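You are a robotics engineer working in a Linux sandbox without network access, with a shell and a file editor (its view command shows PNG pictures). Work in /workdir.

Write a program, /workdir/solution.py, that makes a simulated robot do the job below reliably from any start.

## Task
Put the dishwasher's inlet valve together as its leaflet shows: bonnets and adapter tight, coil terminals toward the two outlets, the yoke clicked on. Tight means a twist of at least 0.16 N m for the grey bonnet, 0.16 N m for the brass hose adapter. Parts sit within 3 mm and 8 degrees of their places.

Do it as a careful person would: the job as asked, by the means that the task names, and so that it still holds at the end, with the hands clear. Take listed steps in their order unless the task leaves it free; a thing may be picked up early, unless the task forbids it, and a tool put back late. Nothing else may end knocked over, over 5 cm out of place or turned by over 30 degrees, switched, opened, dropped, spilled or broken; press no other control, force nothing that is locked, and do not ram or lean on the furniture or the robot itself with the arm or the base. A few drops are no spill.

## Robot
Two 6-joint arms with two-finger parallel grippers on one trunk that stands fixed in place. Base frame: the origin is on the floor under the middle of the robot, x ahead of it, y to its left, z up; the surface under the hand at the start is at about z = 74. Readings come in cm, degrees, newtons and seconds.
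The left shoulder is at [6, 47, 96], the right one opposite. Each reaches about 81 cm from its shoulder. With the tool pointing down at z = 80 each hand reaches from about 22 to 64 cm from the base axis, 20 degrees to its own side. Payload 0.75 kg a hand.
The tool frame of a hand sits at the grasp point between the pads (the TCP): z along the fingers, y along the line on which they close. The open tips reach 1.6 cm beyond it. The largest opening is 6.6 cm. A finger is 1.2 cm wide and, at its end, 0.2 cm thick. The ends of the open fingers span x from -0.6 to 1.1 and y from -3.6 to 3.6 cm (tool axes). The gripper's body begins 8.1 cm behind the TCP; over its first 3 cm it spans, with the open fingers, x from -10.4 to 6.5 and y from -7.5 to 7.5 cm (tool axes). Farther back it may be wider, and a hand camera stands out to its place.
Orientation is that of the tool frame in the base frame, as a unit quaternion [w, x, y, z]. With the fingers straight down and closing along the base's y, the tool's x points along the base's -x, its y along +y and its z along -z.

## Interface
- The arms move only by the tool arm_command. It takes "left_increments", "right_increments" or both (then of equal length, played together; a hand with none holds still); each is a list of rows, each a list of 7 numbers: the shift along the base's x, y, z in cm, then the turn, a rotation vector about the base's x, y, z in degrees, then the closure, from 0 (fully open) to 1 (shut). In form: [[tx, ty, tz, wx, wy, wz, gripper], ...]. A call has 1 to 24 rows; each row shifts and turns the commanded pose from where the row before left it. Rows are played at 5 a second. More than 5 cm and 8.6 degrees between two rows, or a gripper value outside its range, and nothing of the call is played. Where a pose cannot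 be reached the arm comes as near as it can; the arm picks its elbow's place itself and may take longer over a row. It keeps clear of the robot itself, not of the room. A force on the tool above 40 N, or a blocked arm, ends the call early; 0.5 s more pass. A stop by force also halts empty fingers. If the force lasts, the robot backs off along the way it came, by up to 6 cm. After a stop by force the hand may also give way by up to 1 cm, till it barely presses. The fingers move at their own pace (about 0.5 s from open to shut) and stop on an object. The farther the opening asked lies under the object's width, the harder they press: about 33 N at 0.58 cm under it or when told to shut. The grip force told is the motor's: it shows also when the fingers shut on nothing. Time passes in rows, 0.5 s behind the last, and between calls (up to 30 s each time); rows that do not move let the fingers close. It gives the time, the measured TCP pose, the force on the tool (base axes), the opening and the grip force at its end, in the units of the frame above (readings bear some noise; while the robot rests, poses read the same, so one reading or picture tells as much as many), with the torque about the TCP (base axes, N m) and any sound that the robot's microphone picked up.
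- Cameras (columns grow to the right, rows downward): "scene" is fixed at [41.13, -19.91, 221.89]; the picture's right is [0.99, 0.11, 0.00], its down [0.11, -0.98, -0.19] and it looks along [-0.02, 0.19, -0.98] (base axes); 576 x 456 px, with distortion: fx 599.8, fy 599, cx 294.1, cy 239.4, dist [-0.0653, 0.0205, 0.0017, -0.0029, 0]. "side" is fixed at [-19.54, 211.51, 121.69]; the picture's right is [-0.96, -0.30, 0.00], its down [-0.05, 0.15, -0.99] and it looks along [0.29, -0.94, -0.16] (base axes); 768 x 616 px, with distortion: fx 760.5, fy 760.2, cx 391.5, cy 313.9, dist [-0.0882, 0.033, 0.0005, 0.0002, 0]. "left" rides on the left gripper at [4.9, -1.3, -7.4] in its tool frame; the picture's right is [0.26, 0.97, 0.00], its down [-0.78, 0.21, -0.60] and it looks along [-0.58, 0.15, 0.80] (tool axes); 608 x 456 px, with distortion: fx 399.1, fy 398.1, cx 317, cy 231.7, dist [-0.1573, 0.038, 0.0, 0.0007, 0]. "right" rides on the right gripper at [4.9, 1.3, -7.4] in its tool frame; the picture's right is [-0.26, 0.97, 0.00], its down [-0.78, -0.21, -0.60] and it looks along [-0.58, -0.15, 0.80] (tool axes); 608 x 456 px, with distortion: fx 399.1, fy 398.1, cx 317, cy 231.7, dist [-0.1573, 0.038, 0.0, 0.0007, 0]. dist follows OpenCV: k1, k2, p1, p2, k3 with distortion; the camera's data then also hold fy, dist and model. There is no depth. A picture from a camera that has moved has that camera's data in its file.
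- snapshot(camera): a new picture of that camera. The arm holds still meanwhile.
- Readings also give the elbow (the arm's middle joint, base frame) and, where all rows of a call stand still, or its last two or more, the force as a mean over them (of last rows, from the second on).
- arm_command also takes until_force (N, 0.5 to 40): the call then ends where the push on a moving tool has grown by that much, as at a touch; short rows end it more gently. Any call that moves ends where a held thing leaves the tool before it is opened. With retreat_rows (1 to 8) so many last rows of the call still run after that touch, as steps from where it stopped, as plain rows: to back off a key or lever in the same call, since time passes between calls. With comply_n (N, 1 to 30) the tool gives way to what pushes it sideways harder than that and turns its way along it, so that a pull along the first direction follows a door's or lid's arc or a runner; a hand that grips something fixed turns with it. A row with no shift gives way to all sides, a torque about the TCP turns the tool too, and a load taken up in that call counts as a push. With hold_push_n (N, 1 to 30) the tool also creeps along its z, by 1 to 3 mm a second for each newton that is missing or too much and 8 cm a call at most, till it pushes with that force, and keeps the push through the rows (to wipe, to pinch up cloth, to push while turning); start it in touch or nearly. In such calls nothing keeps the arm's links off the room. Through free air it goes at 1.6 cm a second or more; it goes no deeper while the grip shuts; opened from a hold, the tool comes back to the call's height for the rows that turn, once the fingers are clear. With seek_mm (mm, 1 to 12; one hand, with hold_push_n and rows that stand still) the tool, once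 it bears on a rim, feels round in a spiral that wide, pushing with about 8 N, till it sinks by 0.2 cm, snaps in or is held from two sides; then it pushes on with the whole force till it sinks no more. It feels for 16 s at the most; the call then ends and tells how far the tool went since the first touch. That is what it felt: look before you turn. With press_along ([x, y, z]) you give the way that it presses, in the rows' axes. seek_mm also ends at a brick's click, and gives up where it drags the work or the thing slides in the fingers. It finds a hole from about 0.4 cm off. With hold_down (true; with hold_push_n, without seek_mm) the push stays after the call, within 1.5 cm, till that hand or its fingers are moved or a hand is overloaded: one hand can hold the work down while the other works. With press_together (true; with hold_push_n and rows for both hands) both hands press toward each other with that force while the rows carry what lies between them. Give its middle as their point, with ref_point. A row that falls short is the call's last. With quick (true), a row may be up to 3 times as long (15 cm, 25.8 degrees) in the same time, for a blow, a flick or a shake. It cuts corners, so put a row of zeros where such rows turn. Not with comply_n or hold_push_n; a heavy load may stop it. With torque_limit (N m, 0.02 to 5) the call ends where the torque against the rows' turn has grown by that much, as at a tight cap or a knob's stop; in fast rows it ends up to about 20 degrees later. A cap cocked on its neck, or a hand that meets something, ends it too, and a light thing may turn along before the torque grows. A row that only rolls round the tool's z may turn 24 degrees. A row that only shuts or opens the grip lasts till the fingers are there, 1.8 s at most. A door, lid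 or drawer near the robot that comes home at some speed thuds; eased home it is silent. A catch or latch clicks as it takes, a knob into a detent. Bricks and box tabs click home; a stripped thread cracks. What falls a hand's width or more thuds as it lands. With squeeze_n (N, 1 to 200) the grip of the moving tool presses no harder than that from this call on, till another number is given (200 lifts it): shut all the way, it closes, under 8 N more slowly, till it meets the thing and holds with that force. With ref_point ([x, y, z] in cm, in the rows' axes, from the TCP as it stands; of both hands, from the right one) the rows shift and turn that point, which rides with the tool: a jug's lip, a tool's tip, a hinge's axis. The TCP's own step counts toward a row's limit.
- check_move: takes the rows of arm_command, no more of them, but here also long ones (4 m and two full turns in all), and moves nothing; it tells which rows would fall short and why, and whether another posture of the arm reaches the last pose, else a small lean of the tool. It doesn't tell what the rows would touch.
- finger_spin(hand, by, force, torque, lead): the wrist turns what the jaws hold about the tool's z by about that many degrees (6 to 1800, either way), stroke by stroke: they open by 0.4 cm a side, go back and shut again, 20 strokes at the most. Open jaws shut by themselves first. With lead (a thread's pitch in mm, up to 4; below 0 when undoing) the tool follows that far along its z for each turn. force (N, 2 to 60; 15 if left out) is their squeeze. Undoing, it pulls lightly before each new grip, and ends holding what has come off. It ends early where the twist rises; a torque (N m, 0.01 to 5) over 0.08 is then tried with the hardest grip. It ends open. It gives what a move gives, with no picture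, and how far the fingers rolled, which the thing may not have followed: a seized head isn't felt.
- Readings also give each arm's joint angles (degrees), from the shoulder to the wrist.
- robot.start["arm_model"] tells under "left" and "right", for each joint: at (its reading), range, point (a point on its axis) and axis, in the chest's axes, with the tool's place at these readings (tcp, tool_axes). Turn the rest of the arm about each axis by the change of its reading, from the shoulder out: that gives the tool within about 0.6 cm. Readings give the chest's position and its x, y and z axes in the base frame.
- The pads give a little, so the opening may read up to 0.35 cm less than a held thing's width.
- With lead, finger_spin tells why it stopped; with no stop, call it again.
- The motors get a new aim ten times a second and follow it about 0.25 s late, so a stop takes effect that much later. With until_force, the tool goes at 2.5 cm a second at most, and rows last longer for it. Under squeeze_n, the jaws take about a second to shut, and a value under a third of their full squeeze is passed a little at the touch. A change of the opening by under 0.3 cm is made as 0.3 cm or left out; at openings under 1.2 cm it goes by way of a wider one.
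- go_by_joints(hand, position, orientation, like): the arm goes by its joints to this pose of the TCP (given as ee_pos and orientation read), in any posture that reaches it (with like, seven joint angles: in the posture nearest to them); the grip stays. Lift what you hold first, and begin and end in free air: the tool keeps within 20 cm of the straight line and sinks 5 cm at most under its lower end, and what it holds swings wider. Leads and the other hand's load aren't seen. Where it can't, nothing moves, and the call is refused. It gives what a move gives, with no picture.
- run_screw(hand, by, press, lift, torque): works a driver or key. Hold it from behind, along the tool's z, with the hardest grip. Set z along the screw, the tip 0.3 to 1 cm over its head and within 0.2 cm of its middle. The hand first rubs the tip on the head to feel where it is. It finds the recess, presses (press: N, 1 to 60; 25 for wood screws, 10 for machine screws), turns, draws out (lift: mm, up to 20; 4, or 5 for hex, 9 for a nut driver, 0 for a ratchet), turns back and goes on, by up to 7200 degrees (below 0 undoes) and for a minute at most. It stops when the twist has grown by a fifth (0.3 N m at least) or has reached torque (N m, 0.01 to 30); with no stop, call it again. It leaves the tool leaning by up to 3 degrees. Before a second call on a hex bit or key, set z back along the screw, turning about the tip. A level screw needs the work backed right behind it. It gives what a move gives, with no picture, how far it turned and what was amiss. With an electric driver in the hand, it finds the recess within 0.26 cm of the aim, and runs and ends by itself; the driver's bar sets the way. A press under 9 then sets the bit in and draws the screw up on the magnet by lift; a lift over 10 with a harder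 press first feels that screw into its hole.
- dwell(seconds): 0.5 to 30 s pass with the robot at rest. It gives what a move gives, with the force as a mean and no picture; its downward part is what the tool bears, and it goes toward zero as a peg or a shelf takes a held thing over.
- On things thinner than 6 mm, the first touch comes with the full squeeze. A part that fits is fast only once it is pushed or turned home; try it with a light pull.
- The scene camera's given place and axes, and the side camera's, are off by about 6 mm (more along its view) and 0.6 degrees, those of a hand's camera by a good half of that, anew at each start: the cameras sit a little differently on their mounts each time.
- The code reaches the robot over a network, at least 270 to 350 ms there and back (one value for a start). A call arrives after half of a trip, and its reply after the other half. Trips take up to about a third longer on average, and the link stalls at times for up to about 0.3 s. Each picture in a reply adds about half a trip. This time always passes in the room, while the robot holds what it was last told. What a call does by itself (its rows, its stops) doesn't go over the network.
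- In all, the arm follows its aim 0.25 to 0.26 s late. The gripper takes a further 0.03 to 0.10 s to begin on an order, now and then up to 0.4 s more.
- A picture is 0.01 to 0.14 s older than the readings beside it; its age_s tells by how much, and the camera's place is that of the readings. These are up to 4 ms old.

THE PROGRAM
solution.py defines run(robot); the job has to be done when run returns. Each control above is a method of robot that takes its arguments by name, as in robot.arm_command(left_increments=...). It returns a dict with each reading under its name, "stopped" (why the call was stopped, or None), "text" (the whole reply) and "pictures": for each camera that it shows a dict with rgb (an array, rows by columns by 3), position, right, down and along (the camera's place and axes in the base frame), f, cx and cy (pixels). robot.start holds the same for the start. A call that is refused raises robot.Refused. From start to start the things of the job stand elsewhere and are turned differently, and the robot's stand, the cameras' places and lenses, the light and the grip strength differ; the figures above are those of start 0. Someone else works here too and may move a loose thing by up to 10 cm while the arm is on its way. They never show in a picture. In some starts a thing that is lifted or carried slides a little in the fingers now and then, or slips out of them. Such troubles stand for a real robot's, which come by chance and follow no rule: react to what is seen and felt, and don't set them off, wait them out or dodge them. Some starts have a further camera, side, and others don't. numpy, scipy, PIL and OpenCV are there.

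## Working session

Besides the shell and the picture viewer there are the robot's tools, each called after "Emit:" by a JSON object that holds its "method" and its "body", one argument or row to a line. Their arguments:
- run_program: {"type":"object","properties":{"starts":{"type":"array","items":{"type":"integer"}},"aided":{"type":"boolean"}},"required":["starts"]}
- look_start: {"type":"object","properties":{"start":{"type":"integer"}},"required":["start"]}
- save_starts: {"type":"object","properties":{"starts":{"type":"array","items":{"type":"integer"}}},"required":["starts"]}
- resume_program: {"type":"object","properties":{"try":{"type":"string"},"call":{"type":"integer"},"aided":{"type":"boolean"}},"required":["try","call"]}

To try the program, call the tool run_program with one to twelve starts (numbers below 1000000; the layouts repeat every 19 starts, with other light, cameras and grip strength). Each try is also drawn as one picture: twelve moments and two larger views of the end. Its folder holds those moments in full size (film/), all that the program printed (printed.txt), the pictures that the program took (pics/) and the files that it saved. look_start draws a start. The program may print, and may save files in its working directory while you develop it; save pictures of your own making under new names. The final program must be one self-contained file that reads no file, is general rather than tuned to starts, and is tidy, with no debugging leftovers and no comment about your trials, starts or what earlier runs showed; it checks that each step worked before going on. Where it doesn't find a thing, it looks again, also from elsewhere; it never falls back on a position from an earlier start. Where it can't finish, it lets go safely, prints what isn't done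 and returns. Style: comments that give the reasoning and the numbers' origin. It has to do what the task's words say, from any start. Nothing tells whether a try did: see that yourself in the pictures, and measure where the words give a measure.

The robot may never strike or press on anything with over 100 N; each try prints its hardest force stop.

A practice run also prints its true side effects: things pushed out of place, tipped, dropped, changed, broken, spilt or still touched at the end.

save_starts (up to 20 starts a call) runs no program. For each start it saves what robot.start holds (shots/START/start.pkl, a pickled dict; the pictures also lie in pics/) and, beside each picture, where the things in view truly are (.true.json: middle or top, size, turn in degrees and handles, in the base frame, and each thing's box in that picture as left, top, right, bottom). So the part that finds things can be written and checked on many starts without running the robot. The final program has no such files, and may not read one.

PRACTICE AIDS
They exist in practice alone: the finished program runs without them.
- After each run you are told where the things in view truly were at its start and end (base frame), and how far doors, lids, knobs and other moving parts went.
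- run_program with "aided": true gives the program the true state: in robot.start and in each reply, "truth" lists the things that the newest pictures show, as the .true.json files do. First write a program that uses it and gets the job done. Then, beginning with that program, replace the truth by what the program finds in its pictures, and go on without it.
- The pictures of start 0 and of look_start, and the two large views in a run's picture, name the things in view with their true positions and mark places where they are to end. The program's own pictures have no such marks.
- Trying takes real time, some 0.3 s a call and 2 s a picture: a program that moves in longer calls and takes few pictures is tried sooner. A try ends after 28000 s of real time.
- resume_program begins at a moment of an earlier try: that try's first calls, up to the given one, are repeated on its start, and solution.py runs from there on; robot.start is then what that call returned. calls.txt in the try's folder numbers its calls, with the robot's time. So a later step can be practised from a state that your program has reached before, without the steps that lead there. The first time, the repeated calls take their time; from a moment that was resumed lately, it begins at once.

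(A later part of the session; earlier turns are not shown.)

```bash
cd /workdir; ls; wc -l src/*.py; cat build.sh; cat src/a_geom.py src/b_vision.py
```

```text
__pycache__
body.par
build.sh
cal0.py
calib.pkl
collect.py
dev.py
ed.py
exp.py
exp2.py
fb.py
ff.py
fitbody.py
fitfing.py
fitparts.py
fl.py
fp.py
fq.py
fv.py
jest.py
kin.py
lab.py
lagan.py
layouts.py
mont.py
offcal.py
pics
pl.py
runs
shapes_dev.py
shots
solution.py
src
start0
stats.py
surveys
sv.py
t.py
tools.py
v
work.py
   93 src/a_geom.py
  365 src/b_vision.py
   98 src/c_belief.py
   75 src/d_kin.py
  208 src/e_parts.py
  212 src/f_arm.py
  222 src/g_bench.py
  244 src/h_find.py
  174 src/i_plan.py
  175 src/j_job.py
 1866 total
cd /workdir; cat src/*.py > work.py
import collections
import functools
import itertools

import cv2
import numpy as np
from scipy.spatial.transform import Rotation

# ----------------------------------------------------------------------------
# Poses are 4 x 4 matrices; lengths are in cm and angles in degrees.
# ----------------------------------------------------------------------------
X, Y, Z = np.eye(3)
inv = np.linalg.inv


def norm(v):
    return float(np.linalg.norm(v))


def unit(v):
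    return np.asarray(v, float) / max(norm(v), 1e-9)


def wrap(angle, period=360.0):
    return (angle + period / 2) % period - period / 2


def rot(vector):
    """Rotation matrix of a rotation vector."""
    return cv2.Rodrigues(np.radians(np.asarray(vector, float)))[0]


def rotvec(matrix):
    return np.degrees(Rotation.from_matrix(matrix[:3, :3]).as_rotvec())


def pose(position=(0, 0, 0), rotation=None):
    result = np.eye(4)
    result[:3, 3] = position
    if rotation is not None:
        result[:3, :3] = rotation
    return result


def shift(x=0.0, y=0.0, z=0.0):
    return pose((x, y, z))


def turn(vector):
    return pose(rotation=rot(vector))


def step(six):
    """The small motion given by a shift and a rotation vector."""
    return pose(six[:3], rot(six[3:]))


def six(motion):
    return np.r_[motion[:3, 3], rotvec(motion)]


def apply(frame, points):
    return np.asarray(points, float) @ frame[:3, :3].T + frame[:3, 3]


def angle_between(a, b):
    return float(np.degrees(np.arctan2(norm(np.cross(a, b)), np.dot(a, b))))


def swing(a, b):
    """The shortest rotation that takes direction a to direction b."""
    return rot(unit(np.cross(a, b)) * angle_between(a, b))


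def heading(v):
    return float(np.degrees(np.arctan2(v[1], v[0])))


def toward(angle):
    return np.array([np.cos(np.radians(angle)), np.sin(np.radians(angle)), 0.0])


def cheapest(costs, limit=None):
    """Indices of the finite costs, cheapest first."""
    order = np.argsort(costs, axis=None)[:limit]
    return [np.unravel_index(i, costs.shape) for i in order[np.isfinite(costs.flat[order])]]


def adjoint(frame):
    """The matrix that carries a small motion from a frame's own axes to its parent's."""
    result = np.kron(np.eye(2), frame[:3, :3])
    result[:3, 3:] = np.radians(np.cross(frame[:3, 3], frame[:3, :3].T).T)
    return result


# ----------------------------------------------------------------------------
# Edge models, and how they are matched to a picture
# ----------------------------------------------------------------------------
class Shape:
    """Sampled edges of a thing, with the solids that hide them."""

    SKIN = 0.03  # solids are shrunk by this much, so that they don't hide their own edges

    def __init__(self, spacing=0.25):
        self.spacing = spacing
        self.creases = []  # point, tangent, weight
        self.walls = []    # point on the axis, axis, radius, slope, weight
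        self.tubes = []    # foot, axis, length, bore radius, outer radius
        self.blocks = []   # rows of (outward normal, offset)
        self.hulls = []    # points that span each solid

    def _count(self, length, least):
        return max(least, int(length / self.spacing + 0.5))

    def ring(self, radius, z, at=np.eye(4), weight=1.0):
        count = self._count(2 * np.pi * radius, 12)
        for a in np.arange(count) * 360 / count:
            out = toward(a)
            self.creases.append(np.r_[apply(at, radius * out + z * Z), at[:3, :3] @ np.cross(Z, out), weight])

    def line(self, a, b, at=np.eye(4), weight=1.0):
        a, b = apply(at, [a, b])
        count = self._count(norm(b - a) / 1.5, 2)
        for s in (np.arange(count) + 0.5) / count:
            self.creases.append(np.r_[a + s * (b - a), unit(b - a), weight])

    def wall(self, r0, z0, r1, z1, at=np.eye(4), weight=1.0):
        """A cone or cylinder, of which the two outlines are seen."""
        count = self._count(z1 - z0, 2)
        for s in (np.arange(count) + 0.5) / count:
            self.walls.append(np.r_[apply(at, (z0 + s * (z1 - z0)) * Z), at[:3, 2],
                                    r0 + s * (r1 - r0), (r1 - r0) / (z1 - z0), weight])

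    def tube(self, bore, radius, z0, z1, at=np.eye(4)):
        self.tubes.append(np.r_[apply(at, (z0 + self.SKIN) * Z), at[:3, 2], z1 - z0 - 2 * self.SKIN,
                                bore + self.SKIN if bore else 0.0, radius - self.SKIN])
        self.hulls.append(apply(at, [radius * toward(a) + z * Z for a in range(0, 360, 30) for z in (z0, z1)]))

    def lathe(self, profile, bore=0.0, at=np.eye(4)):
        """A turned solid from rows of (radius, z, weight of the rim there), with a bore right through."""
        for radius, z, weight in profile:
            if weight:
                self.ring(radius, z, at, weight)
        for (r0, z0, _), (r1, z1, _) in zip(profile, profile[1:]):
            if z1 - z0 > 0.25 and r0 == r1:
                self.wall(r0, z0, r1, z1, at)
            if z1 - z0 > 2 * self.SKIN:
                self.tube(bore, min(r0, r1), z0, z1, at)

    def block(self, low, high):
        self.frustum(*((low[0], high[0], low[1], high[1], z) for z in (low[2], high[2])))

    def frustum(self, near, far):
        """A solid between two level rectangles, each given as (x0, x1, y0, y1, z)."""
        corners = np.array([[(r[i], r[j], r[4]) for i, j in ((0, 2), (1, 2), (1, 3), (0, 3))] for r in (near, far)])
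        faces = [*corners[:, :3], *([corners[0, i - 1], corners[0, i], corners[1, i]] for i in range(4))]
        rows = []
        for a, b, c in faces:
            normal = unit(np.cross(b - a, c - a))
            normal *= np.sign(normal @ (a - corners.mean((0, 1))))
            rows.append(np.r_[normal, normal @ a - self.SKIN])
        self.blocks.append(np.array(rows))
        # Points all over it, since the corners of a large one may lie outside a picture.
        grid = np.linspace(corners[0], corners[1], 9)
        grid = np.linspace(grid[:, :2], grid[:, :1:-1], 9)
        self.hulls.append(np.linspace(grid[:, :, 0], grid[:, :, 1], 5).reshape(-1, 3))

    def frame(self, low, high, z, at=np.eye(4), weight=1.0, corner=0.0):
        """The four sides of a level rectangle."""
        for y in (low[1], high[1]):
            self.line((low[0] + corner, y, z), (high[0] - corner, y, z), at, weight)
        for x in (low[0], high[0]):
            self.line((x, low[1] + corner, z), (x, high[1] - corner, z), at, weight)

    def box(self, low, high, weight=1.0, corner=0.0, foot=True):
        """A box; a rounded edge is drawn where its bulge lies, 0.3 radii inside the sharp one."""
        low, high = np.add(low, 0.3 * corner), np.subtract(high, 0.3 * corner)
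        self.block(low, high)
        for z in (low[2], high[2])[0 if foot else 1:]:
            self.frame(low, high, z, weight=weight, corner=corner)
        for x in (low[0], high[0]):
            for y in (low[1], high[1]):
                self.line((x, y, low[2] + corner), (x, y, high[2] - corner), weight=weight)

    def done(self):
        self.creases = np.reshape(self.creases, (-1, 7))
        self.walls = np.reshape(self.walls, (-1, 9))
        self.tubes = np.reshape(self.tubes, (-1, 9))
        self.blocks = np.reshape(self.blocks, (-1, 6, 4))
        return self

    def edges(self, eye):
        """Points, tangents and weights of all edges, for an eye given in the shape's frame."""
        centre, axis, (radius, slope, weight) = self.walls[:, :3], self.walls[:, 3:6], self.walls[:, 6:].T
        height = np.sum((eye - centre) * axis, 1)
        out = eye - centre - height[:, None] * axis
        distance = np.linalg.norm(out, axis=1) + 1e-9
        out /= distance[:, None]
        cos = (radius + slope * height) / distance
        sin = np.sqrt(np.clip(1 - cos ** 2, 0, 1))
        rows = [self.creases]
        for side in (-1, 1):
            spoke = cos[:, None] * out + side * sin[:, None] * np.cross(axis, out)
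            rows.append(np.c_[centre + radius[:, None] * spoke, axis + slope[:, None] * spoke, weight * (sin > 0)])
        rows = np.concatenate(rows)
        return rows[:, :3], rows[:, 3:6], rows[:, 6]

    def distance(self, points):
        """How far each point is from the solids (below 0: within one)."""
        result = np.full(len(points), np.inf)
        if len(self.tubes):
            axis, (length, bore, radius) = self.tubes[:, 3:6], self.tubes[:, 6:].T
            out = points[:, None] - self.tubes[:, :3]
            z = np.sum(out * axis, 2)
            r = np.sqrt(np.maximum(np.sum(out * out, 2) - z * z, 0))
            gaps = np.stack([np.maximum(r - radius, np.where(bore > 0, bore - r, -np.inf)),
                             np.maximum(-z, z - length)], -1)
            result = self._beyond(gaps)
        if len(self.blocks):
            gaps = np.einsum("pk,bfk->pbf", points, self.blocks[..., :3]) - self.blocks[..., 3]
            result = np.minimum(result, self._beyond(gaps))
        return result - self.SKIN

    @staticmethod
    def _beyond(gaps):
        return (np.linalg.norm(gaps.clip(min=0), axis=2) + gaps.max(2).clip(max=0)).min(1)

    def hides(self, eye, points):
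        """Which of the points lie behind or within one of the solids."""
        rays = points - eye
        hidden = np.zeros(len(points), bool)
        if len(self.tubes):
            axis, (length, bore, radius) = self.tubes[:, 3:6], self.tubes[:, 6:].T
            start = eye - self.tubes[:, :3]
            z0, dz = np.sum(start * axis, 1), rays @ axis.T + 1e-9
            a = np.sum(rays ** 2, 1)[:, None] - dz ** 2 + 1e-9
            b = (rays @ start.T - z0 * dz) / a
            c = b * b - (np.sum(start ** 2, 1) - z0 ** 2) / a
            outer, inner = (np.sqrt(np.maximum(c + r ** 2 / a, 0)) for r in (radius, bore))
            enter = np.maximum(np.maximum(np.minimum(-z0 / dz, (length - z0) / dz), -b - outer), 0)
            leave = np.minimum(np.minimum(np.maximum(-z0 / dz, (length - z0) / dz), outer - b), 1)
            hidden |= np.any((leave > enter + 1e-6) & ((enter < -b - inner) | (leave > inner - b)), 1)
        if len(self.blocks):
            normals = self.blocks[..., :3]
            speed = (rays @ normals.reshape(-1, 3).T).reshape(len(points), len(normals), 6) + 1e-9
            cut = (self.blocks[..., 3] - normals @ eye) / speed
            hidden |= np.any(np.where(speed > 0, cut, 1).min(2).clip(max=1)
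                             > np.where(speed < 0, cut, 0).max(2).clip(min=0), 1)
        return hidden


class Picture:
    """A camera picture with its lens and its gradients."""

    def __init__(self, data):
        self.rgb = np.ascontiguousarray(data["rgb"])
        self.height, self.width = self.rgb.shape[:2]
        self.focal = np.array([data["f"], data.get("fy", data["f"])])
        self.centre = np.array([data["cx"], data["cy"]])
        self.dist = np.array(data.get("dist", np.zeros(5)), float)
        self.given = pose(data["position"], Rotation.from_matrix(
            np.c_[data["right"], data["down"], data["along"]]).as_matrix())
        # Brightness and two colour differences; shadows leave no edge in the latter, so they count more.
        mix = np.array([[0.33, 0.34, 0.33], [0.8, -0.8, 0.0], [0.4, 0.4, -0.8]], np.float32)
        planes = cv2.GaussianBlur(cv2.transform(self.rgb.astype(np.float32), mix), (0, 0), 0.7)
        planes[..., 1:] = cv2.GaussianBlur(planes[..., 1:], (0, 0), 0.7)
        self.du = cv2.Scharr(planes, -1, 1, 0, scale=1 / 32)
        self.dv = cv2.Scharr(planes, -1, 0, 1, scale=1 / 32)
        # Most of a picture is plain, so the median gradient measures the grain.
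        self.grain = float(np.median(np.linalg.norm(self.du[::3, ::3], axis=2))) + 0.15

    def project(self, points):
        """Pixels of points given in the camera's frame."""
        points = np.asarray(points, float)
        xy = np.clip(points[..., :2] / np.maximum(points[..., 2:], 0.1), -1.5, 1.5)
        x, y = xy[..., 0], xy[..., 1]
        k1, k2, p1, p2, k3 = self.dist
        r2 = x * x + y * y
        scale = 1 + r2 * (k1 + r2 * (k2 + r2 * k3))
        return self.centre + self.focal * np.stack([x * scale + 2 * p1 * x * y + p2 * (r2 + 2 * x * x),
                                                    y * scale + 2 * p2 * x * y + p1 * (r2 + 2 * y * y)], -1)

    def rays(self, pixels):
        pixels = np.asarray(pixels, float)
        rays = np.concatenate([(pixels - self.centre) / self.focal, np.ones(pixels.shape[:-1] + (1,))], -1)
        for _ in range(10):
            rays[..., :2] += (pixels - self.project(rays)) / self.focal
        return rays

    def inside(self, pixels, margin=3):
        return np.all((pixels > margin) & (pixels < (self.width - 1 - margin, self.height - 1 - margin)), -1)

    @staticmethod
    def sample(image, pixels):
        return cv2.remap(image, pixels.astype(np.float32), None, cv2.INTER_LINEAR, borderMode=cv2.BORDER_REPLICATE)

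    def strength(self, pixels, normals):
        """How strong an edge with the given normal is at each pixel (one row of pixels to a normal)."""
        along = normals[:, None, ::-1] * (1, -1)
        du, dv = (sum(self.sample(g, pixels + k * along) for k in (-1.2, 0, 1.2)) / 3 for g in (self.du, self.dv))
        nu, nv = normals[:, None, :1], normals[:, None, 1:]
        across, askew = np.sum((du * nu + dv * nv) ** 2, 2), np.sum((du * nv - dv * nu) ** 2, 2)
        return np.sqrt(np.maximum(across - 2 * askew, 0)) / self.grain

    def nearest_edges(self, pixels, normals, reach):
        """For each pixel the offset along its normal to the likeliest edge, and that edge's quality (0 to 1)."""
        pitch = 0.5 if reach < 5 else 1.0
        offsets = np.arange(-reach - pitch, reach + 1.5 * pitch, pitch)
        s = self.strength(pixels[:, None] + offsets[:, None] * normals[:, None], normals)
        before, here, after = s[:, :-2], s[:, 1:-1], s[:, 2:]
        merit = ((here > before) & (here >= after)) * np.sqrt(np.clip(here - 2, 0, 30))
        merit *= np.exp(-(offsets[1:-1] / reach) ** 2)
        rows, best = np.arange(len(s)), merit.argmax(1)
        before, here, after = before[rows, best], here[rows, best], after[rows, best]
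        fine = (after - before) / np.maximum(4 * here - 2 * before - 2 * after, 1e-6)
        return offsets[best + 1] + pitch * fine.clip(-1, 1), (merit[rows, best] > 0) * np.clip((here - 2) / 4, 0, 1)

    def edge_maps(self):
        """For each of eight normal directions, how near to a clear edge of that direction each pixel is (0 to 255)."""
        uu, uv, vv = (np.sum(a * b, 2) for a, b in ((self.du, self.du), (self.du, self.dv), (self.dv, self.dv)))
        maps = []
        for angle in np.arange(8) * 22.5:
            c, s, _ = toward(angle)
            across = np.float32(c * c) * uu + np.float32(2 * c * s) * uv + np.float32(s * s) * vv
            level = np.sqrt(np.maximum(across - 5 * (uu + vv - across), 0)) / self.grain
            level = cv2.dilate(np.clip(level / 4 - 0.5, 0, 1), np.ones((3, 3)))
            maps.append((255 * cv2.GaussianBlur(level, (0, 0), 1.0)).astype(np.uint8))
        return np.array(maps)

    def best_shifts(self, pixels, normals, weights, reach, stride=1):
        """The mean match of an outline for each shift of up to `reach` strides (rows, columns).

        With longer strides, the edges are thickened to suit.
        """
        pixels, span = np.round(pixels).astype(int), 2 * reach * stride + 1
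        low, size = pixels.min(0), np.ptp(pixels, axis=0) + span
        crop = np.c_[np.eye(2), reach * stride - low]
        maps = [cv2.dilate(cv2.warpAffine(m, crop, tuple(size), flags=cv2.INTER_NEAREST), np.ones((2 * stride - 1,) * 2))
                for m in self.edge_maps]
        bins = np.round(np.arctan2(normals[:, 1], normals[:, 0]) * 8 / np.pi).astype(int) % 8
        total = np.zeros((2 * reach + 1,) * 2, np.float32)
        for (u, v), k, weight in zip(pixels - low, bins, weights):
            total += np.float32(weight) * maps[k][v:v + span:stride, u:u + span:stride]
        return total / (255 * weights.sum())

    def painted(self, colour):
        """Which pixels have a colour, given as ranges of hue, saturation and brightness (that of the table is 1)."""
        hsv = cv2.cvtColor(cv2.blur(self.rgb, (3, 3)).astype(np.float32), cv2.COLOR_RGB2HSV)
        hsv[..., 0] = (hsv[..., 0] + 30) % 360 - 30
        hsv[..., 2] /= np.median(hsv[:self.height // 2:4, ::4, 2])
        return cv2.inRange(hsv, *np.transpose(colour).astype(float)) > 0

    def outline(self, shape, place, others=()):
        """The visible edge points of a shape at `place` in the camera's frame.

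        `others` lists (shape, place) of what may stand in front. Returns the points' indices, the points
        in the shape's frame, their pixels, their normals in the picture and their weights.
        """
        eye = inv(place)[:3, 3]
        points, tangents, weights = shape.edges(eye)
        seen = apply(place, points)
        pixels = self.project(seen)
        keep = np.flatnonzero(self.inside(pixels) & (seen[:, 2] > 1) & (weights > 0))
        for other, other_place in [(shape, place), *others]:
            if len(keep):
                back = inv(other_place)
                keep = keep[~other.hides(back[:3, 3], apply(back, seen[keep]))]
        along = self.project(seen[keep] + 0.01 * tangents[keep] @ place[:3, :3].T) - pixels[keep]
        normals = along[:, ::-1] * (1, -1) / (np.linalg.norm(along, axis=1, keepdims=True) + 1e-9)
        return keep, points[keep], pixels[keep], normals, weights[keep]

    def slopes(self, place, points, normals):
        """Pixels moved along the normals for each cm and degree that the shape moves in its own frame."""
        seen = apply(place, points)
        base = self.project(seen)
        by_shift = np.stack([np.sum((self.project(seen + 0.01 * axis) - base) * normals, 1) * 100
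                             for axis in place[:3, :3].T], 1)
        return np.c_[by_shift, np.radians(np.cross(points, by_shift))]


def robust(residuals, scale):
    """Tukey's weights."""
    return np.clip(1 - (residuals / scale) ** 2, 0, 1) ** 2


def rough_match(picture, shape, place, cov, others):
    """The likeliest change of a place that is too vague for the nearest edges to be the right ones.

    The outline is slid about as a whole, for a few values of what else changes it most (as a rule its turn).
    """
    _, points, _, normals, _ = picture.outline(shape, place, others)
    middle = np.tile(points.mean(0), (2, 1))
    gain, slopes = picture.slopes(place, middle, np.eye(2)), picture.slopes(place, points, normals)
    scatter = gain @ cov @ gain.T + np.eye(2)
    by_shift = cov @ gain.T @ inv(scatter)
    remaining = cov - by_shift @ gain @ cov
    root = np.linalg.cholesky(remaining + 1e-8 * np.eye(6))
    _, sizes, modes = np.linalg.svd(slopes @ root, full_matrices=False)
    mode, count = root @ modes[0], min(int(1.2 * sizes[0] / np.sqrt(len(points))), 20)
    reach = int(min(3 * np.sqrt(scatter.diagonal().max()) + 2, 90))
    shifts = np.stack(np.meshgrid(*[np.arange(-reach, reach + 1)] * 2), -1)
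    unlikely = np.sum(shifts @ inv(scatter) * shifts, 2)
    best = (-np.inf, np.zeros(6), np.zeros(2))
    for sigmas in np.arange(-count, count + 1) * 2.5 / (count + 0.5):
        _, _, pixels, normals, weights = picture.outline(shape, place @ step(sigmas * mode), others)
        if len(pixels) < 8:
            continue
        merit = picture.best_shifts(pixels, normals, weights, reach) - 0.006 * (unlikely + sigmas ** 2)
        if merit.max() > best[0]:
            best = (merit.max(), sigmas * mode, shifts.reshape(-1, 2)[merit.argmax()])
    _, change, moved = best
    aim = picture.project(apply(place @ step(change), middle[0])) + moved
    for _ in range(3):
        change = change + by_shift @ (aim - picture.project(apply(place @ step(change), middle[0])))
    return change


def reading_noise(place):
    """Covariance that the unsteadiness of a camera's read pose (0.15 mm, 0.04 degrees) gives to a place seen."""
    carry = adjoint(inv(place))
    return carry @ np.diag(np.square([0.015] * 3 + [0.04] * 3)) @ carry.T


# place: in the camera's frame. support: the share of the visible outline that lies on edges.
# in_view: the visible share of the outline. points: how many of its points that is.
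Match = collections.namedtuple("Match", "place information support in_view points")


def match(picture, shape, place, cov, others=()):
    """Fits a shape to a picture, from a first guess of its place in the camera's frame with covariance `cov`."""
    eye = inv(place)[:3, 3]
    points, _, weights = shape.edges(eye)
    free = min(weights[~shape.hides(eye, points)].sum(), 150)  # of a large thing, a part is as good as all
    _, points, pixels, normals, weights = picture.outline(shape, place, others)
    if len(points) < 8:
        return Match(place, np.zeros((6, 6)), 0.0, 0.0, 0.0)
    slopes = picture.slopes(place, points, normals)
    doubt = np.sqrt(np.sum(slopes @ cov * slopes, 1))
    change = rough_match(picture, shape, place, cov, others) if doubt.max() > 2 else np.zeros(6)
    for reach in [r for r in (8, 6, 4.5, 3.5) if r < doubt.max()] + [2.5, 2, 2]:
        here = place @ step(change)
        _, points, pixels, normals, weights = picture.outline(shape, here, others)
        if len(points) < 8:
            return Match(place, np.zeros((6, 6)), 0.0, 0.0, 0.0)
        offsets, quality = picture.nearest_edges(pixels, normals, reach)
        slopes = picture.slopes(here, points, normals)
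        wanted = offsets + slopes @ change
        for scale in (1.5, 1.0, 0.7, 0.6):
            # An edge is good to a third of the reach, or 0.7 pixels in the last rounds.
            trust = weights * quality * robust(wanted - slopes @ change, scale * reach) / (reach / 3) ** 2
            information = slopes.T @ (slopes * trust[:, None])
            change = cov @ np.linalg.solve(np.eye(6) + information @ cov, slopes.T @ (trust * wanted))
    support = np.sum(weights * quality * robust(wanted - slopes @ change, 2.0)) / weights.sum()
    # Errors of the model and of shading are shared by neighbouring points: count them as 20 at the most.
    information *= min(1.0, 20 / max(support * weights.sum(), 1))
    information = np.linalg.solve(np.eye(6) + information @ reading_noise(place), information)
    return Match(place @ step(change), information, support, weights.sum() / max(free, 1e-6), weights.sum())
```

```bash
cd /workdir; cat src/c_belief.py src/d_kin.py src/e_parts.py
```

```text
# ----------------------------------------------------------------------------
# One Kalman filter holds the errors of both arms and the poses of all things.
# Each picture thus calibrates the arm while it places the things in view.
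# ----------------------------------------------------------------------------
class Belief:
    def __init__(self):
        self.links = []
        self.cov = np.zeros((0, 0))

    def add(self, link, sigma):
        """Makes room for a link's six unknowns and returns their place in the state."""
        self.links.append(link)
        self.cov = np.pad(self.cov, (0, 6))
        self.cov[-6:, -6:] = np.diag(np.square(sigma))
        return slice(len(self.cov) - 6, len(self.cov))

    def relation(self, link, reference):
        """A link's pose in the reference's frame (None: the base frame), and its slopes by the state."""
        place, slopes = link.chain()
        if reference is not None:
            origin, origin_slopes = reference.chain()
            place = inv(origin) @ place
            slopes = slopes - adjoint(inv(place)) @ origin_slopes
        return place, slopes

    def spread(self, link, reference):
        slopes = self.relation(link, reference)[1]
        return slopes @ self.cov @ slopes.T

    def surprise(self, link, reference, measured, information):
        """By how many standard deviations a measured pose differs from the expected one."""
        place, slopes = self.relation(link, reference)
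        error = six(inv(place) @ measured)
        weight = np.linalg.solve(np.eye(6) + information @ slopes @ self.cov @ slopes.T, information)
        return float(np.sqrt(abs(error @ weight @ error)))

    def update(self, link, reference, measured, information):
        place, slopes = self.relation(link, reference)
        cross = self.cov @ slopes.T
        gain = cross @ np.linalg.solve(np.eye(6) + information @ slopes @ cross, information)
        change = gain @ six(inv(place) @ measured)
        self.cov -= gain @ cross.T
        self.cov = (self.cov + self.cov.T) / 2
        for each in self.links:
            each.correct(change[each.index])


class Link:
    """An uncertain pose, fixed to a parent link or (None) to the base frame."""

    def __init__(self, belief, parent, local, sigma):
        self.belief, self.parent, self.local = belief, parent, local
        self.index = belief.add(self, sigma)

    def correct(self, change):
        self.local = self.local @ step(change)

    def parent_chain(self):
        return self.parent.chain() if self.parent else (np.eye(4), np.zeros((6, len(self.belief.cov))))

    def chain(self):
        """The pose in the base frame, and how it moves in its own axes with each number of the state."""
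        origin, slopes = self.parent_chain()
        slopes = adjoint(inv(self.local)) @ slopes
        slopes[:, self.index] += np.eye(6)
        return origin @ self.local, slopes

    @property
    def pose(self):
        return self.parent.pose @ self.local if self.parent else self.local

    def attach(self, parent):
        """Hands the link over to another parent without moving it."""
        self.local, slopes = self.belief.relation(self, parent)
        self.parent = parent
        cov = self.belief.cov
        cov[self.index] = slopes @ cov
        cov[:, self.index] = cov @ slopes.T

    @property
    def pivot(self):
        """The point in the parent's frame about which the link is apt to turn."""
        return self.local[:3, 3]

    def in_own_axes(self, sigma, pivot=None):
        """The covariance of errors that are given along the parent's axes, about a pivot."""
        axes = adjoint(inv(self.local) @ pose(self.pivot if pivot is None else pivot))
        return axes @ np.diag(np.square(sigma)) @ axes.T

    def loosen(self, sigma, pivot=None):
        self.belief.cov[self.index, self.index] += self.in_own_axes(sigma, pivot)

    def reset(self, parent, local, sigma):
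        self.parent, self.local = parent, local
        self.belief.cov[self.index] = self.belief.cov[:, self.index] = 0
        self.loosen(sigma)


# ----------------------------------------------------------------------------
# The arms. Lengths and ranges are those of the robot's arm_model; joints are
# waist, shoulder, elbow, forearm roll, wrist pitch and hand roll.
# ----------------------------------------------------------------------------
UPPER_ARM, FOREARM, HAND = np.array([5.955, 0.0, 30.0]), 30.0, 19.97
JOINT_AXES = (Z, Y, Y, Z, Y, Z)
JOINT_LINKS = (shift(), pose(UPPER_ARM), shift(z=FOREARM), shift(), shift(), shift(z=HAND))
# Inside the stops; the elbow and the wrist pitch also stay clear of straight, where Cartesian rows get stuck.
JOINT_LOW = np.array([-170, -95, 26, -165, 12, -168])
JOINT_HIGH = np.array([170, 68, 165, 165, 123, 168])


def joint_frames(shoulder, joints):
    """The frame behind each joint and, last, the tool's."""
    frames, frame = [], pose(shoulder)
    for angle, axis, link in zip(joints, JOINT_AXES, JOINT_LINKS):
        frames.append(frame @ turn(angle * axis))
        frame = frames[-1] @ link
    return frames + [frame]


def joint_angles(shoulder, tools):
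    """Inverse kinematics (elbow up) of one tool pose or a stack; out of reach, the elbow comes out straight."""
    wrist = tools[..., :3, 3] - HAND * tools[..., :3, 2] - shoulder
    reach, upper = np.linalg.norm(wrist, axis=-1), norm(UPPER_ARM)
    waist = np.arctan2(wrist[..., 1], wrist[..., 0])
    chord = np.arccos(wrist[..., 2] / reach)
    at_shoulder, at_wrist = (np.arccos(np.clip((a * a + reach ** 2 - b * b) / (2 * a * reach), -1, 1))
                             for a, b in ((upper, FOREARM), (FOREARM, upper)))
    lift, slope = chord - at_shoulder - np.arctan2(UPPER_ARM[0], UPPER_ARM[2]), chord + at_wrist
    side = np.stack([-np.sin(waist), np.cos(waist), 0 * waist], -1)
    along = np.stack([np.cos(waist) * np.sin(slope), np.sin(waist) * np.sin(slope), np.cos(slope)], -1)
    m = np.stack([np.cross(side, along), side, along], -2) @ tools[..., :3, :3]
    return np.degrees(np.stack([waist, lift, slope - lift, np.arctan2(m[..., 1, 2], m[..., 0, 2]),
                                np.arccos(m[..., 2, 2].clip(-1, 1)), np.arctan2(m[..., 2, 1], -m[..., 2, 0])], -1))


def joint_room(joints):
    """Degrees left to the nearest limit."""
    return np.minimum(joints - JOINT_LOW, JOINT_HIGH - joints).min(-1)


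class Tool:
    """Where the fingers truly are: the read joint angles plus unknown offsets, on a base that is a little off."""

    def __init__(self, belief, shoulder):
        self.base = Link(belief, None, pose(shoulder), (0.8, 0.8, 0.8, 0.5, 0.5, 0.5))
        # The fingertips lie 2 to 6 degrees off the readings, and most of that arises in the wrist.
        self.index = belief.add(self, (0.7, 0.7, 0.7, 4, 4, 4))
        self.offsets = np.zeros(6)
        self.joints = np.zeros(6)

    def correct(self, change):
        self.offsets += change

    def frames(self, joints):
        return [self.base.local @ frame for frame in joint_frames((0, 0, 0), joints + self.offsets)]

    def joints_for(self, tools):
        """The joint readings at which the tool truly has the given pose (or stack of poses)."""
        return joint_angles(0, inv(self.base.local) @ tools) - self.offsets

    @property
    def pose(self):
        return self.frames(self.joints)[-1]

    def chain(self):
        base, slopes = self.base.chain()
        *frames, tool = self.frames(self.joints)
        back = inv(tool)
        slopes = adjoint(back @ base) @ slopes
        slopes[:, self.index] = np.stack([adjoint(back @ f)[:, 3:] @ a for f, a in zip(frames, JOINT_AXES)], 1)
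        return tool, slopes


# ----------------------------------------------------------------------------
# The parts, as measured in calibrated hand-camera pictures. A part's frame has
# its origin under its middle and z up as it stands in the valve. The body's
# origin lies between the two seats, with the outlets toward -y.
# ----------------------------------------------------------------------------
INLET, SEATS = (0.0, 5.4), ((-3.0, 0.0), (3.0, 0.0))
LEAFLET_WIDTH = 42.0
PLATE_TOP, SEAT_FLOOR, SEAT_RIM, INLET_RIM = 0.3, 2.83, 3.4, 5.0


def body_shape():
    s = Shape()
    s.block((-6.2, -2.6, 0), (6.2, 7.4, PLATE_TOP))
    s.frame((-6.2, -2.6), (6.2, 7.4), PLATE_TOP)
    s.block((-3, -1.07, 0), (3, 1.07, 1.86))
    s.block((-0.97, 0, 0), (0.97, 5.4, 1.87))
    for side, seat in zip((-1, 1), SEATS):
        for y in (-1.4, 6.0):
            s.ring(0.275, PLATE_TOP, shift(5.2 * side, y))
        s.line((-3, 1.07 * side, 1.86), (3, 1.07 * side, 1.86), weight=0.5)
        s.line((0.97 * side, 1.07, 1.87), (0.97 * side, 5.4, 1.87), weight=0.5)
        at = shift(*seat)
        s.lathe([(1.79, PLATE_TOP, 1), (1.79, 2.2, 0), (1.6, SEAT_FLOOR, 0)], at=at)
        s.tube(1.28, 1.6, SEAT_FLOOR - 0.1, SEAT_RIM, at)
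        s.wall(1.72, 2.5, 1.72, 3.3, at)
        s.ring(1.6, SEAT_RIM, at)
        s.ring(1.28, SEAT_RIM, at)
        s.ring(0.385, SEAT_FLOOR, at, weight=2)
        s.lathe([(0.6, 1.8, 0), (0.6, 3.4, 0), (0.55, 4.4, 0), (0.5, 4.71, 1)], at=at @ shift(z=1.23) @ turn(90 * X))
    at = shift(*INLET)
    s.lathe([(1.44, PLATE_TOP, 1), (1.44, 2.5, 0)], at=at)
    s.tube(1.01, 1.26, 2.4, INLET_RIM, at)
    s.wall(1.33, 3.8, 1.33, 4.9, at)
    s.ring(1.26, INLET_RIM, at)
    s.ring(1.01, INLET_RIM, at)
    return s.done()


def restrictor_shape():
    s = Shape(0.15)
    s.lathe([(0.95, 0.08, 1), (0.95, 1.21, 1)])
    s.ring(0.235, 1.31, weight=2)
    return s.done()


def strainer_shape():
    s = Shape(0.15)
    s.lathe([(0.96, 0.08, 1), (0.96, 2.0, 1)])
    s.ring(0.735, 2.0)
    return s.done()


def adapter_shape():
    s = Shape(0.2)
    s.lathe([(1.72, 0.1, 1), (1.72, 2.13, 0.5)], bore=1.36)
    s.lathe([(1.55, 1.9, 0), (1.55, 2.15, 0), (1.55, 2.5, 1), (0.69, 2.9, 0), (0.69, 3.85, 0.5)])
    s.ring(0.55, 3.85)
    s.ring(1.36, 0.0)
    return s.done()


def diaphragm_shape():
    s = Shape(0.15)
    s.lathe([(1.2, 0.1, 0), (1.2, 0.15, 1), (1.2, 0.2, 0)])
    s.tube(0, 1.1, 0, 0.3)
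    s.tube(0, 0.94, 0, 0.6)
    s.lathe([(0.945, 0.4, 1), (0.945, 1.6, 1)], bore=0.66)
    s.ring(0.66, 1.6)
    return s.done()


def plunger_shape():
    s = Shape(0.15)
    s.lathe([(0.595, 0.08, 0.5), (0.595, 3.15, 0.3), (0.33, 3.2, 0), (0.33, 3.92, 2)])
    return s.done()


def bonnet_shape():
    s = Shape(0.2)
    s.lathe([(2.13, 0.05, 1), (2.13, 1.95, 1)], bore=1.73)
    s.ring(1.73, 0.0)
    s.tube(0.7, 2.13, 1.3, 1.95)
    s.lathe([(0.955, 2.0, 0.3), (0.955, 5.9, 1)])
    return s.done()


def coil_shape():
    s = Shape(0.2)
    s.box((-1.82, -1.82, 0), (1.82, 1.82, 3), corner=0.16)
    s.box((-1.11, -2.34, 1.3), (1.11, -1.7, 2.6), 0.5, 0.16)
    s.block((-0.6, -3.3, 1.69), (0.6, -2.3, 2.29))
    for side in (-1, 1):
        s.ring(1.035, 1.5 + 1.5 * side)
        for z in (1.69, 2.29):
            s.line((0.58 * side, -2.34, z), (0.58 * side, -3.3, z))
        for y in (-1.1, 1.1):
            s.line((1.81 * side, y, 0.1), (1.81 * side, y, 2.9))
    return s.done()


def yoke_shape():
    s = Shape(0.2)
    s.box((-4.72, -1.5, 0), (4.72, 1.5, 0.78), corner=0.05)
    s.box((-1.09, -0.97, 0.78), (1.09, 0.97, 1.95), 0.5, 0.15, foot=False)
    for seat in SEATS:
        s.ring(1.02, 0.78, shift(*seat))
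        s.ring(1.02, 0.0, shift(*seat))
    return s.done()


def block_shape():
    s = Shape(0.3)
    s.box((-4.03, -1.82, 0), (4.03, 1.82, 1.62), corner=0.1)
    for x in (-2.2, 2.2):
        s.ring(0.68, 1.62, shift(x))
    return s.done()


def leaflet_shape(width):
    """The leaflet on its stand, from the middle of its foot line; it leans back along x."""
    s = Shape()
    s.frustum((-0.5, 20, -width / 2, width / 2, 0), (13, 15, -width / 2, width / 2, 27))
    return s.done()


# Ranges of hue, saturation and brightness, wide enough for the cameras' colour casts and for shade.
GREY = ((-30, 330), (0, 0.33), (0.3, 9))
COLOURS = {"diaphragm": ((-12, 15), (0.45, 1), (0, 9)), "orange coil": ((16, 33), (0.55, 1), (0, 9)),
           "plunger block": ((22, 39), (0.22, 0.68), (0.3, 9)), "adapter": ((33, 50), (0.62, 1), (0, 9)),
           "strainer": ((35, 58), (0.38, 1), (0, 9)), "restrictor": ((100, 150), (0.28, 1), (0, 9)),
           "blue coil": ((200, 235), (0.38, 1), (0, 9)), "yoke": ((-30, 330), (0, 0.45), (0, 0.62))}


class Kind:
    """A kind of part.

    grips: where the fingers may take it, as (point, closing axis or None for any radius, width); the first
    is the one for fitting it. rests: how else than upright it can lie, as (rotation vector, moves to right it).
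    turns: how many turns about z look alike. lean: the tilt from which it safely rocks back upright when let go
    (half of what tips it). squeeze: newtons, light for thin plastic and rubber. screws: the height and the width
    of the grip for screwing it.
    """

    def __init__(self, name, shape, grips=(), rests=(), turns=1, lean=0, squeeze=25, screws=None):
        self.name, self.shape, self.grips = name, shape, grips
        self.colour = COLOURS.get(name, GREY)
        self.lean, self.squeeze, self.screws = lean, squeeze, screws
        self.round = turns > 2
        self.spins = np.array([turn(360 / turns * k * Z) for k in range(turns)])
        self.points = shape.creases[:, :3]
        self.middle = (self.points.min(0) + self.points.max(0)) / 2
        self.size = np.linalg.norm(self.points, axis=1).max()
        self.radius = np.linalg.norm(self.points - self.middle, axis=1).max()
        self.rests = [(self.standing(turn(vector)), moves) for vector, moves in [(0 * Z, 0), *rests]]

    def standing(self, tilt):
        """The part at a tilt, with its middle over the origin and its lowest point at z = 0."""
        tilted = tilt @ pose(-self.middle)
        return shift(z=-min(apply(tilted, self.points)[:, 2].min(), tilted[2, 3])) @ tilted


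def round_kind(name, shape, grips, rests, **traits):
    return Kind(name, shape, [((0, 0, z), None, width) for z, width in grips],
                [(tilt * Y, 1 + (tilt == 180)) for tilt in rests], 24, **traits)


def coil_kind(name):
    return Kind(name, coil_shape(), [((0, 0, 2.0), X, 3.62), ((0, 1.2, 1.5), Z, 3.0)],
                [(-90 * X, 1), (180 * X, 2), (90 * Y, 2), (-90 * Y, 2)], lean=15)


BODY = Kind("valve body", body_shape(), [((*INLET, 4.0), toward(a), 2.66) for a in (90, 45, 135, 0)], squeeze=200)
RESTRICTOR = round_kind("restrictor", restrictor_shape(), [(0.95, 1.9), (0.65, 1.9)], (90, 180), lean=20, squeeze=12)
STRAINER = round_kind("strainer", strainer_shape(), [(1.55, 1.92), (1.0, 1.92)], (90, 180), lean=15, squeeze=12)
ADAPTER = round_kind("adapter", adapter_shape(), [(1.4, 3.44)], (90,), lean=15, screws=(1.4, 3.44))
DIAPHRAGM = round_kind("diaphragm", diaphragm_shape(), [(1.2, 1.89)], (100, 180), lean=20, squeeze=12)
PLUNGER = round_kind("plunger", plunger_shape(), [(2.4, 1.19), (1.6, 1.19)], (90,), squeeze=15)
BONNET = round_kind("bonnet", bonnet_shape(), [(4.3, 1.91), (3.3, 1.91), (1.1, 4.26)], (107,), lean=20,
                    screws=(2.75, 1.91))
BLUE_COIL, ORANGE_COIL = coil_kind("blue coil"), coil_kind("orange coil")
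YOKE = Kind("yoke", yoke_shape(), [((0, 0, 1.5), Y, 1.94), ((0, 0, 1.5), X, 2.18)], [(180 * X, 2), (90 * X, 1)], 2, 15)
BLOCK = Kind("plunger block", block_shape(), turns=2)


class Seat:
    """A part's place in the valve. Heights are those of the part's underside over the table.

    gates: the heights just above each edge that it has to pass, where the hand takes aim. mouth: the last of
    these edges. free: where it is let go. home: where it ends.
    """

    def __init__(self, kind, at, gates, mouth, free, home):
        self.kind, self.at, self.gates, self.mouth, self.free, self.home = kind, at, gates, mouth, free, home
        self.part, self.turned, self.done = None, 0.0, False


def leaflet_steps():
    """The steps in the leaflet's order. Seen from the outlets, it has the blue coil on the left."""
    return [Seat(RESTRICTOR, INLET, [5.35], INLET_RIM, 4.55, 2.6),
            Seat(STRAINER, INLET, [5.35], INLET_RIM, 4.15, 3.9),
            Seat(ADAPTER, INLET, [6.3], 5.2, 4.8, 4.0),
            *(Seat(DIAPHRAGM, at, [3.75], SEAT_RIM, 2.9, 2.8) for at in SEATS),
            *(Seat(PLUNGER, at, [4.8], 4.4, 3.65, 3.6) for at in SEATS),
            *(Seat(BONNET, at, [8.0, 5.8], 3.8, 3.2, 2.6) for at in SEATS),
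            *(Seat(kind, at, [8.95], 8.6, 4.75, 4.6) for kind, at in zip((BLUE_COIL, ORANGE_COIL), SEATS)),
            Seat(YOKE, (0.0, 0.0), [8.95], 8.6, 7.7, 7.6)]
```

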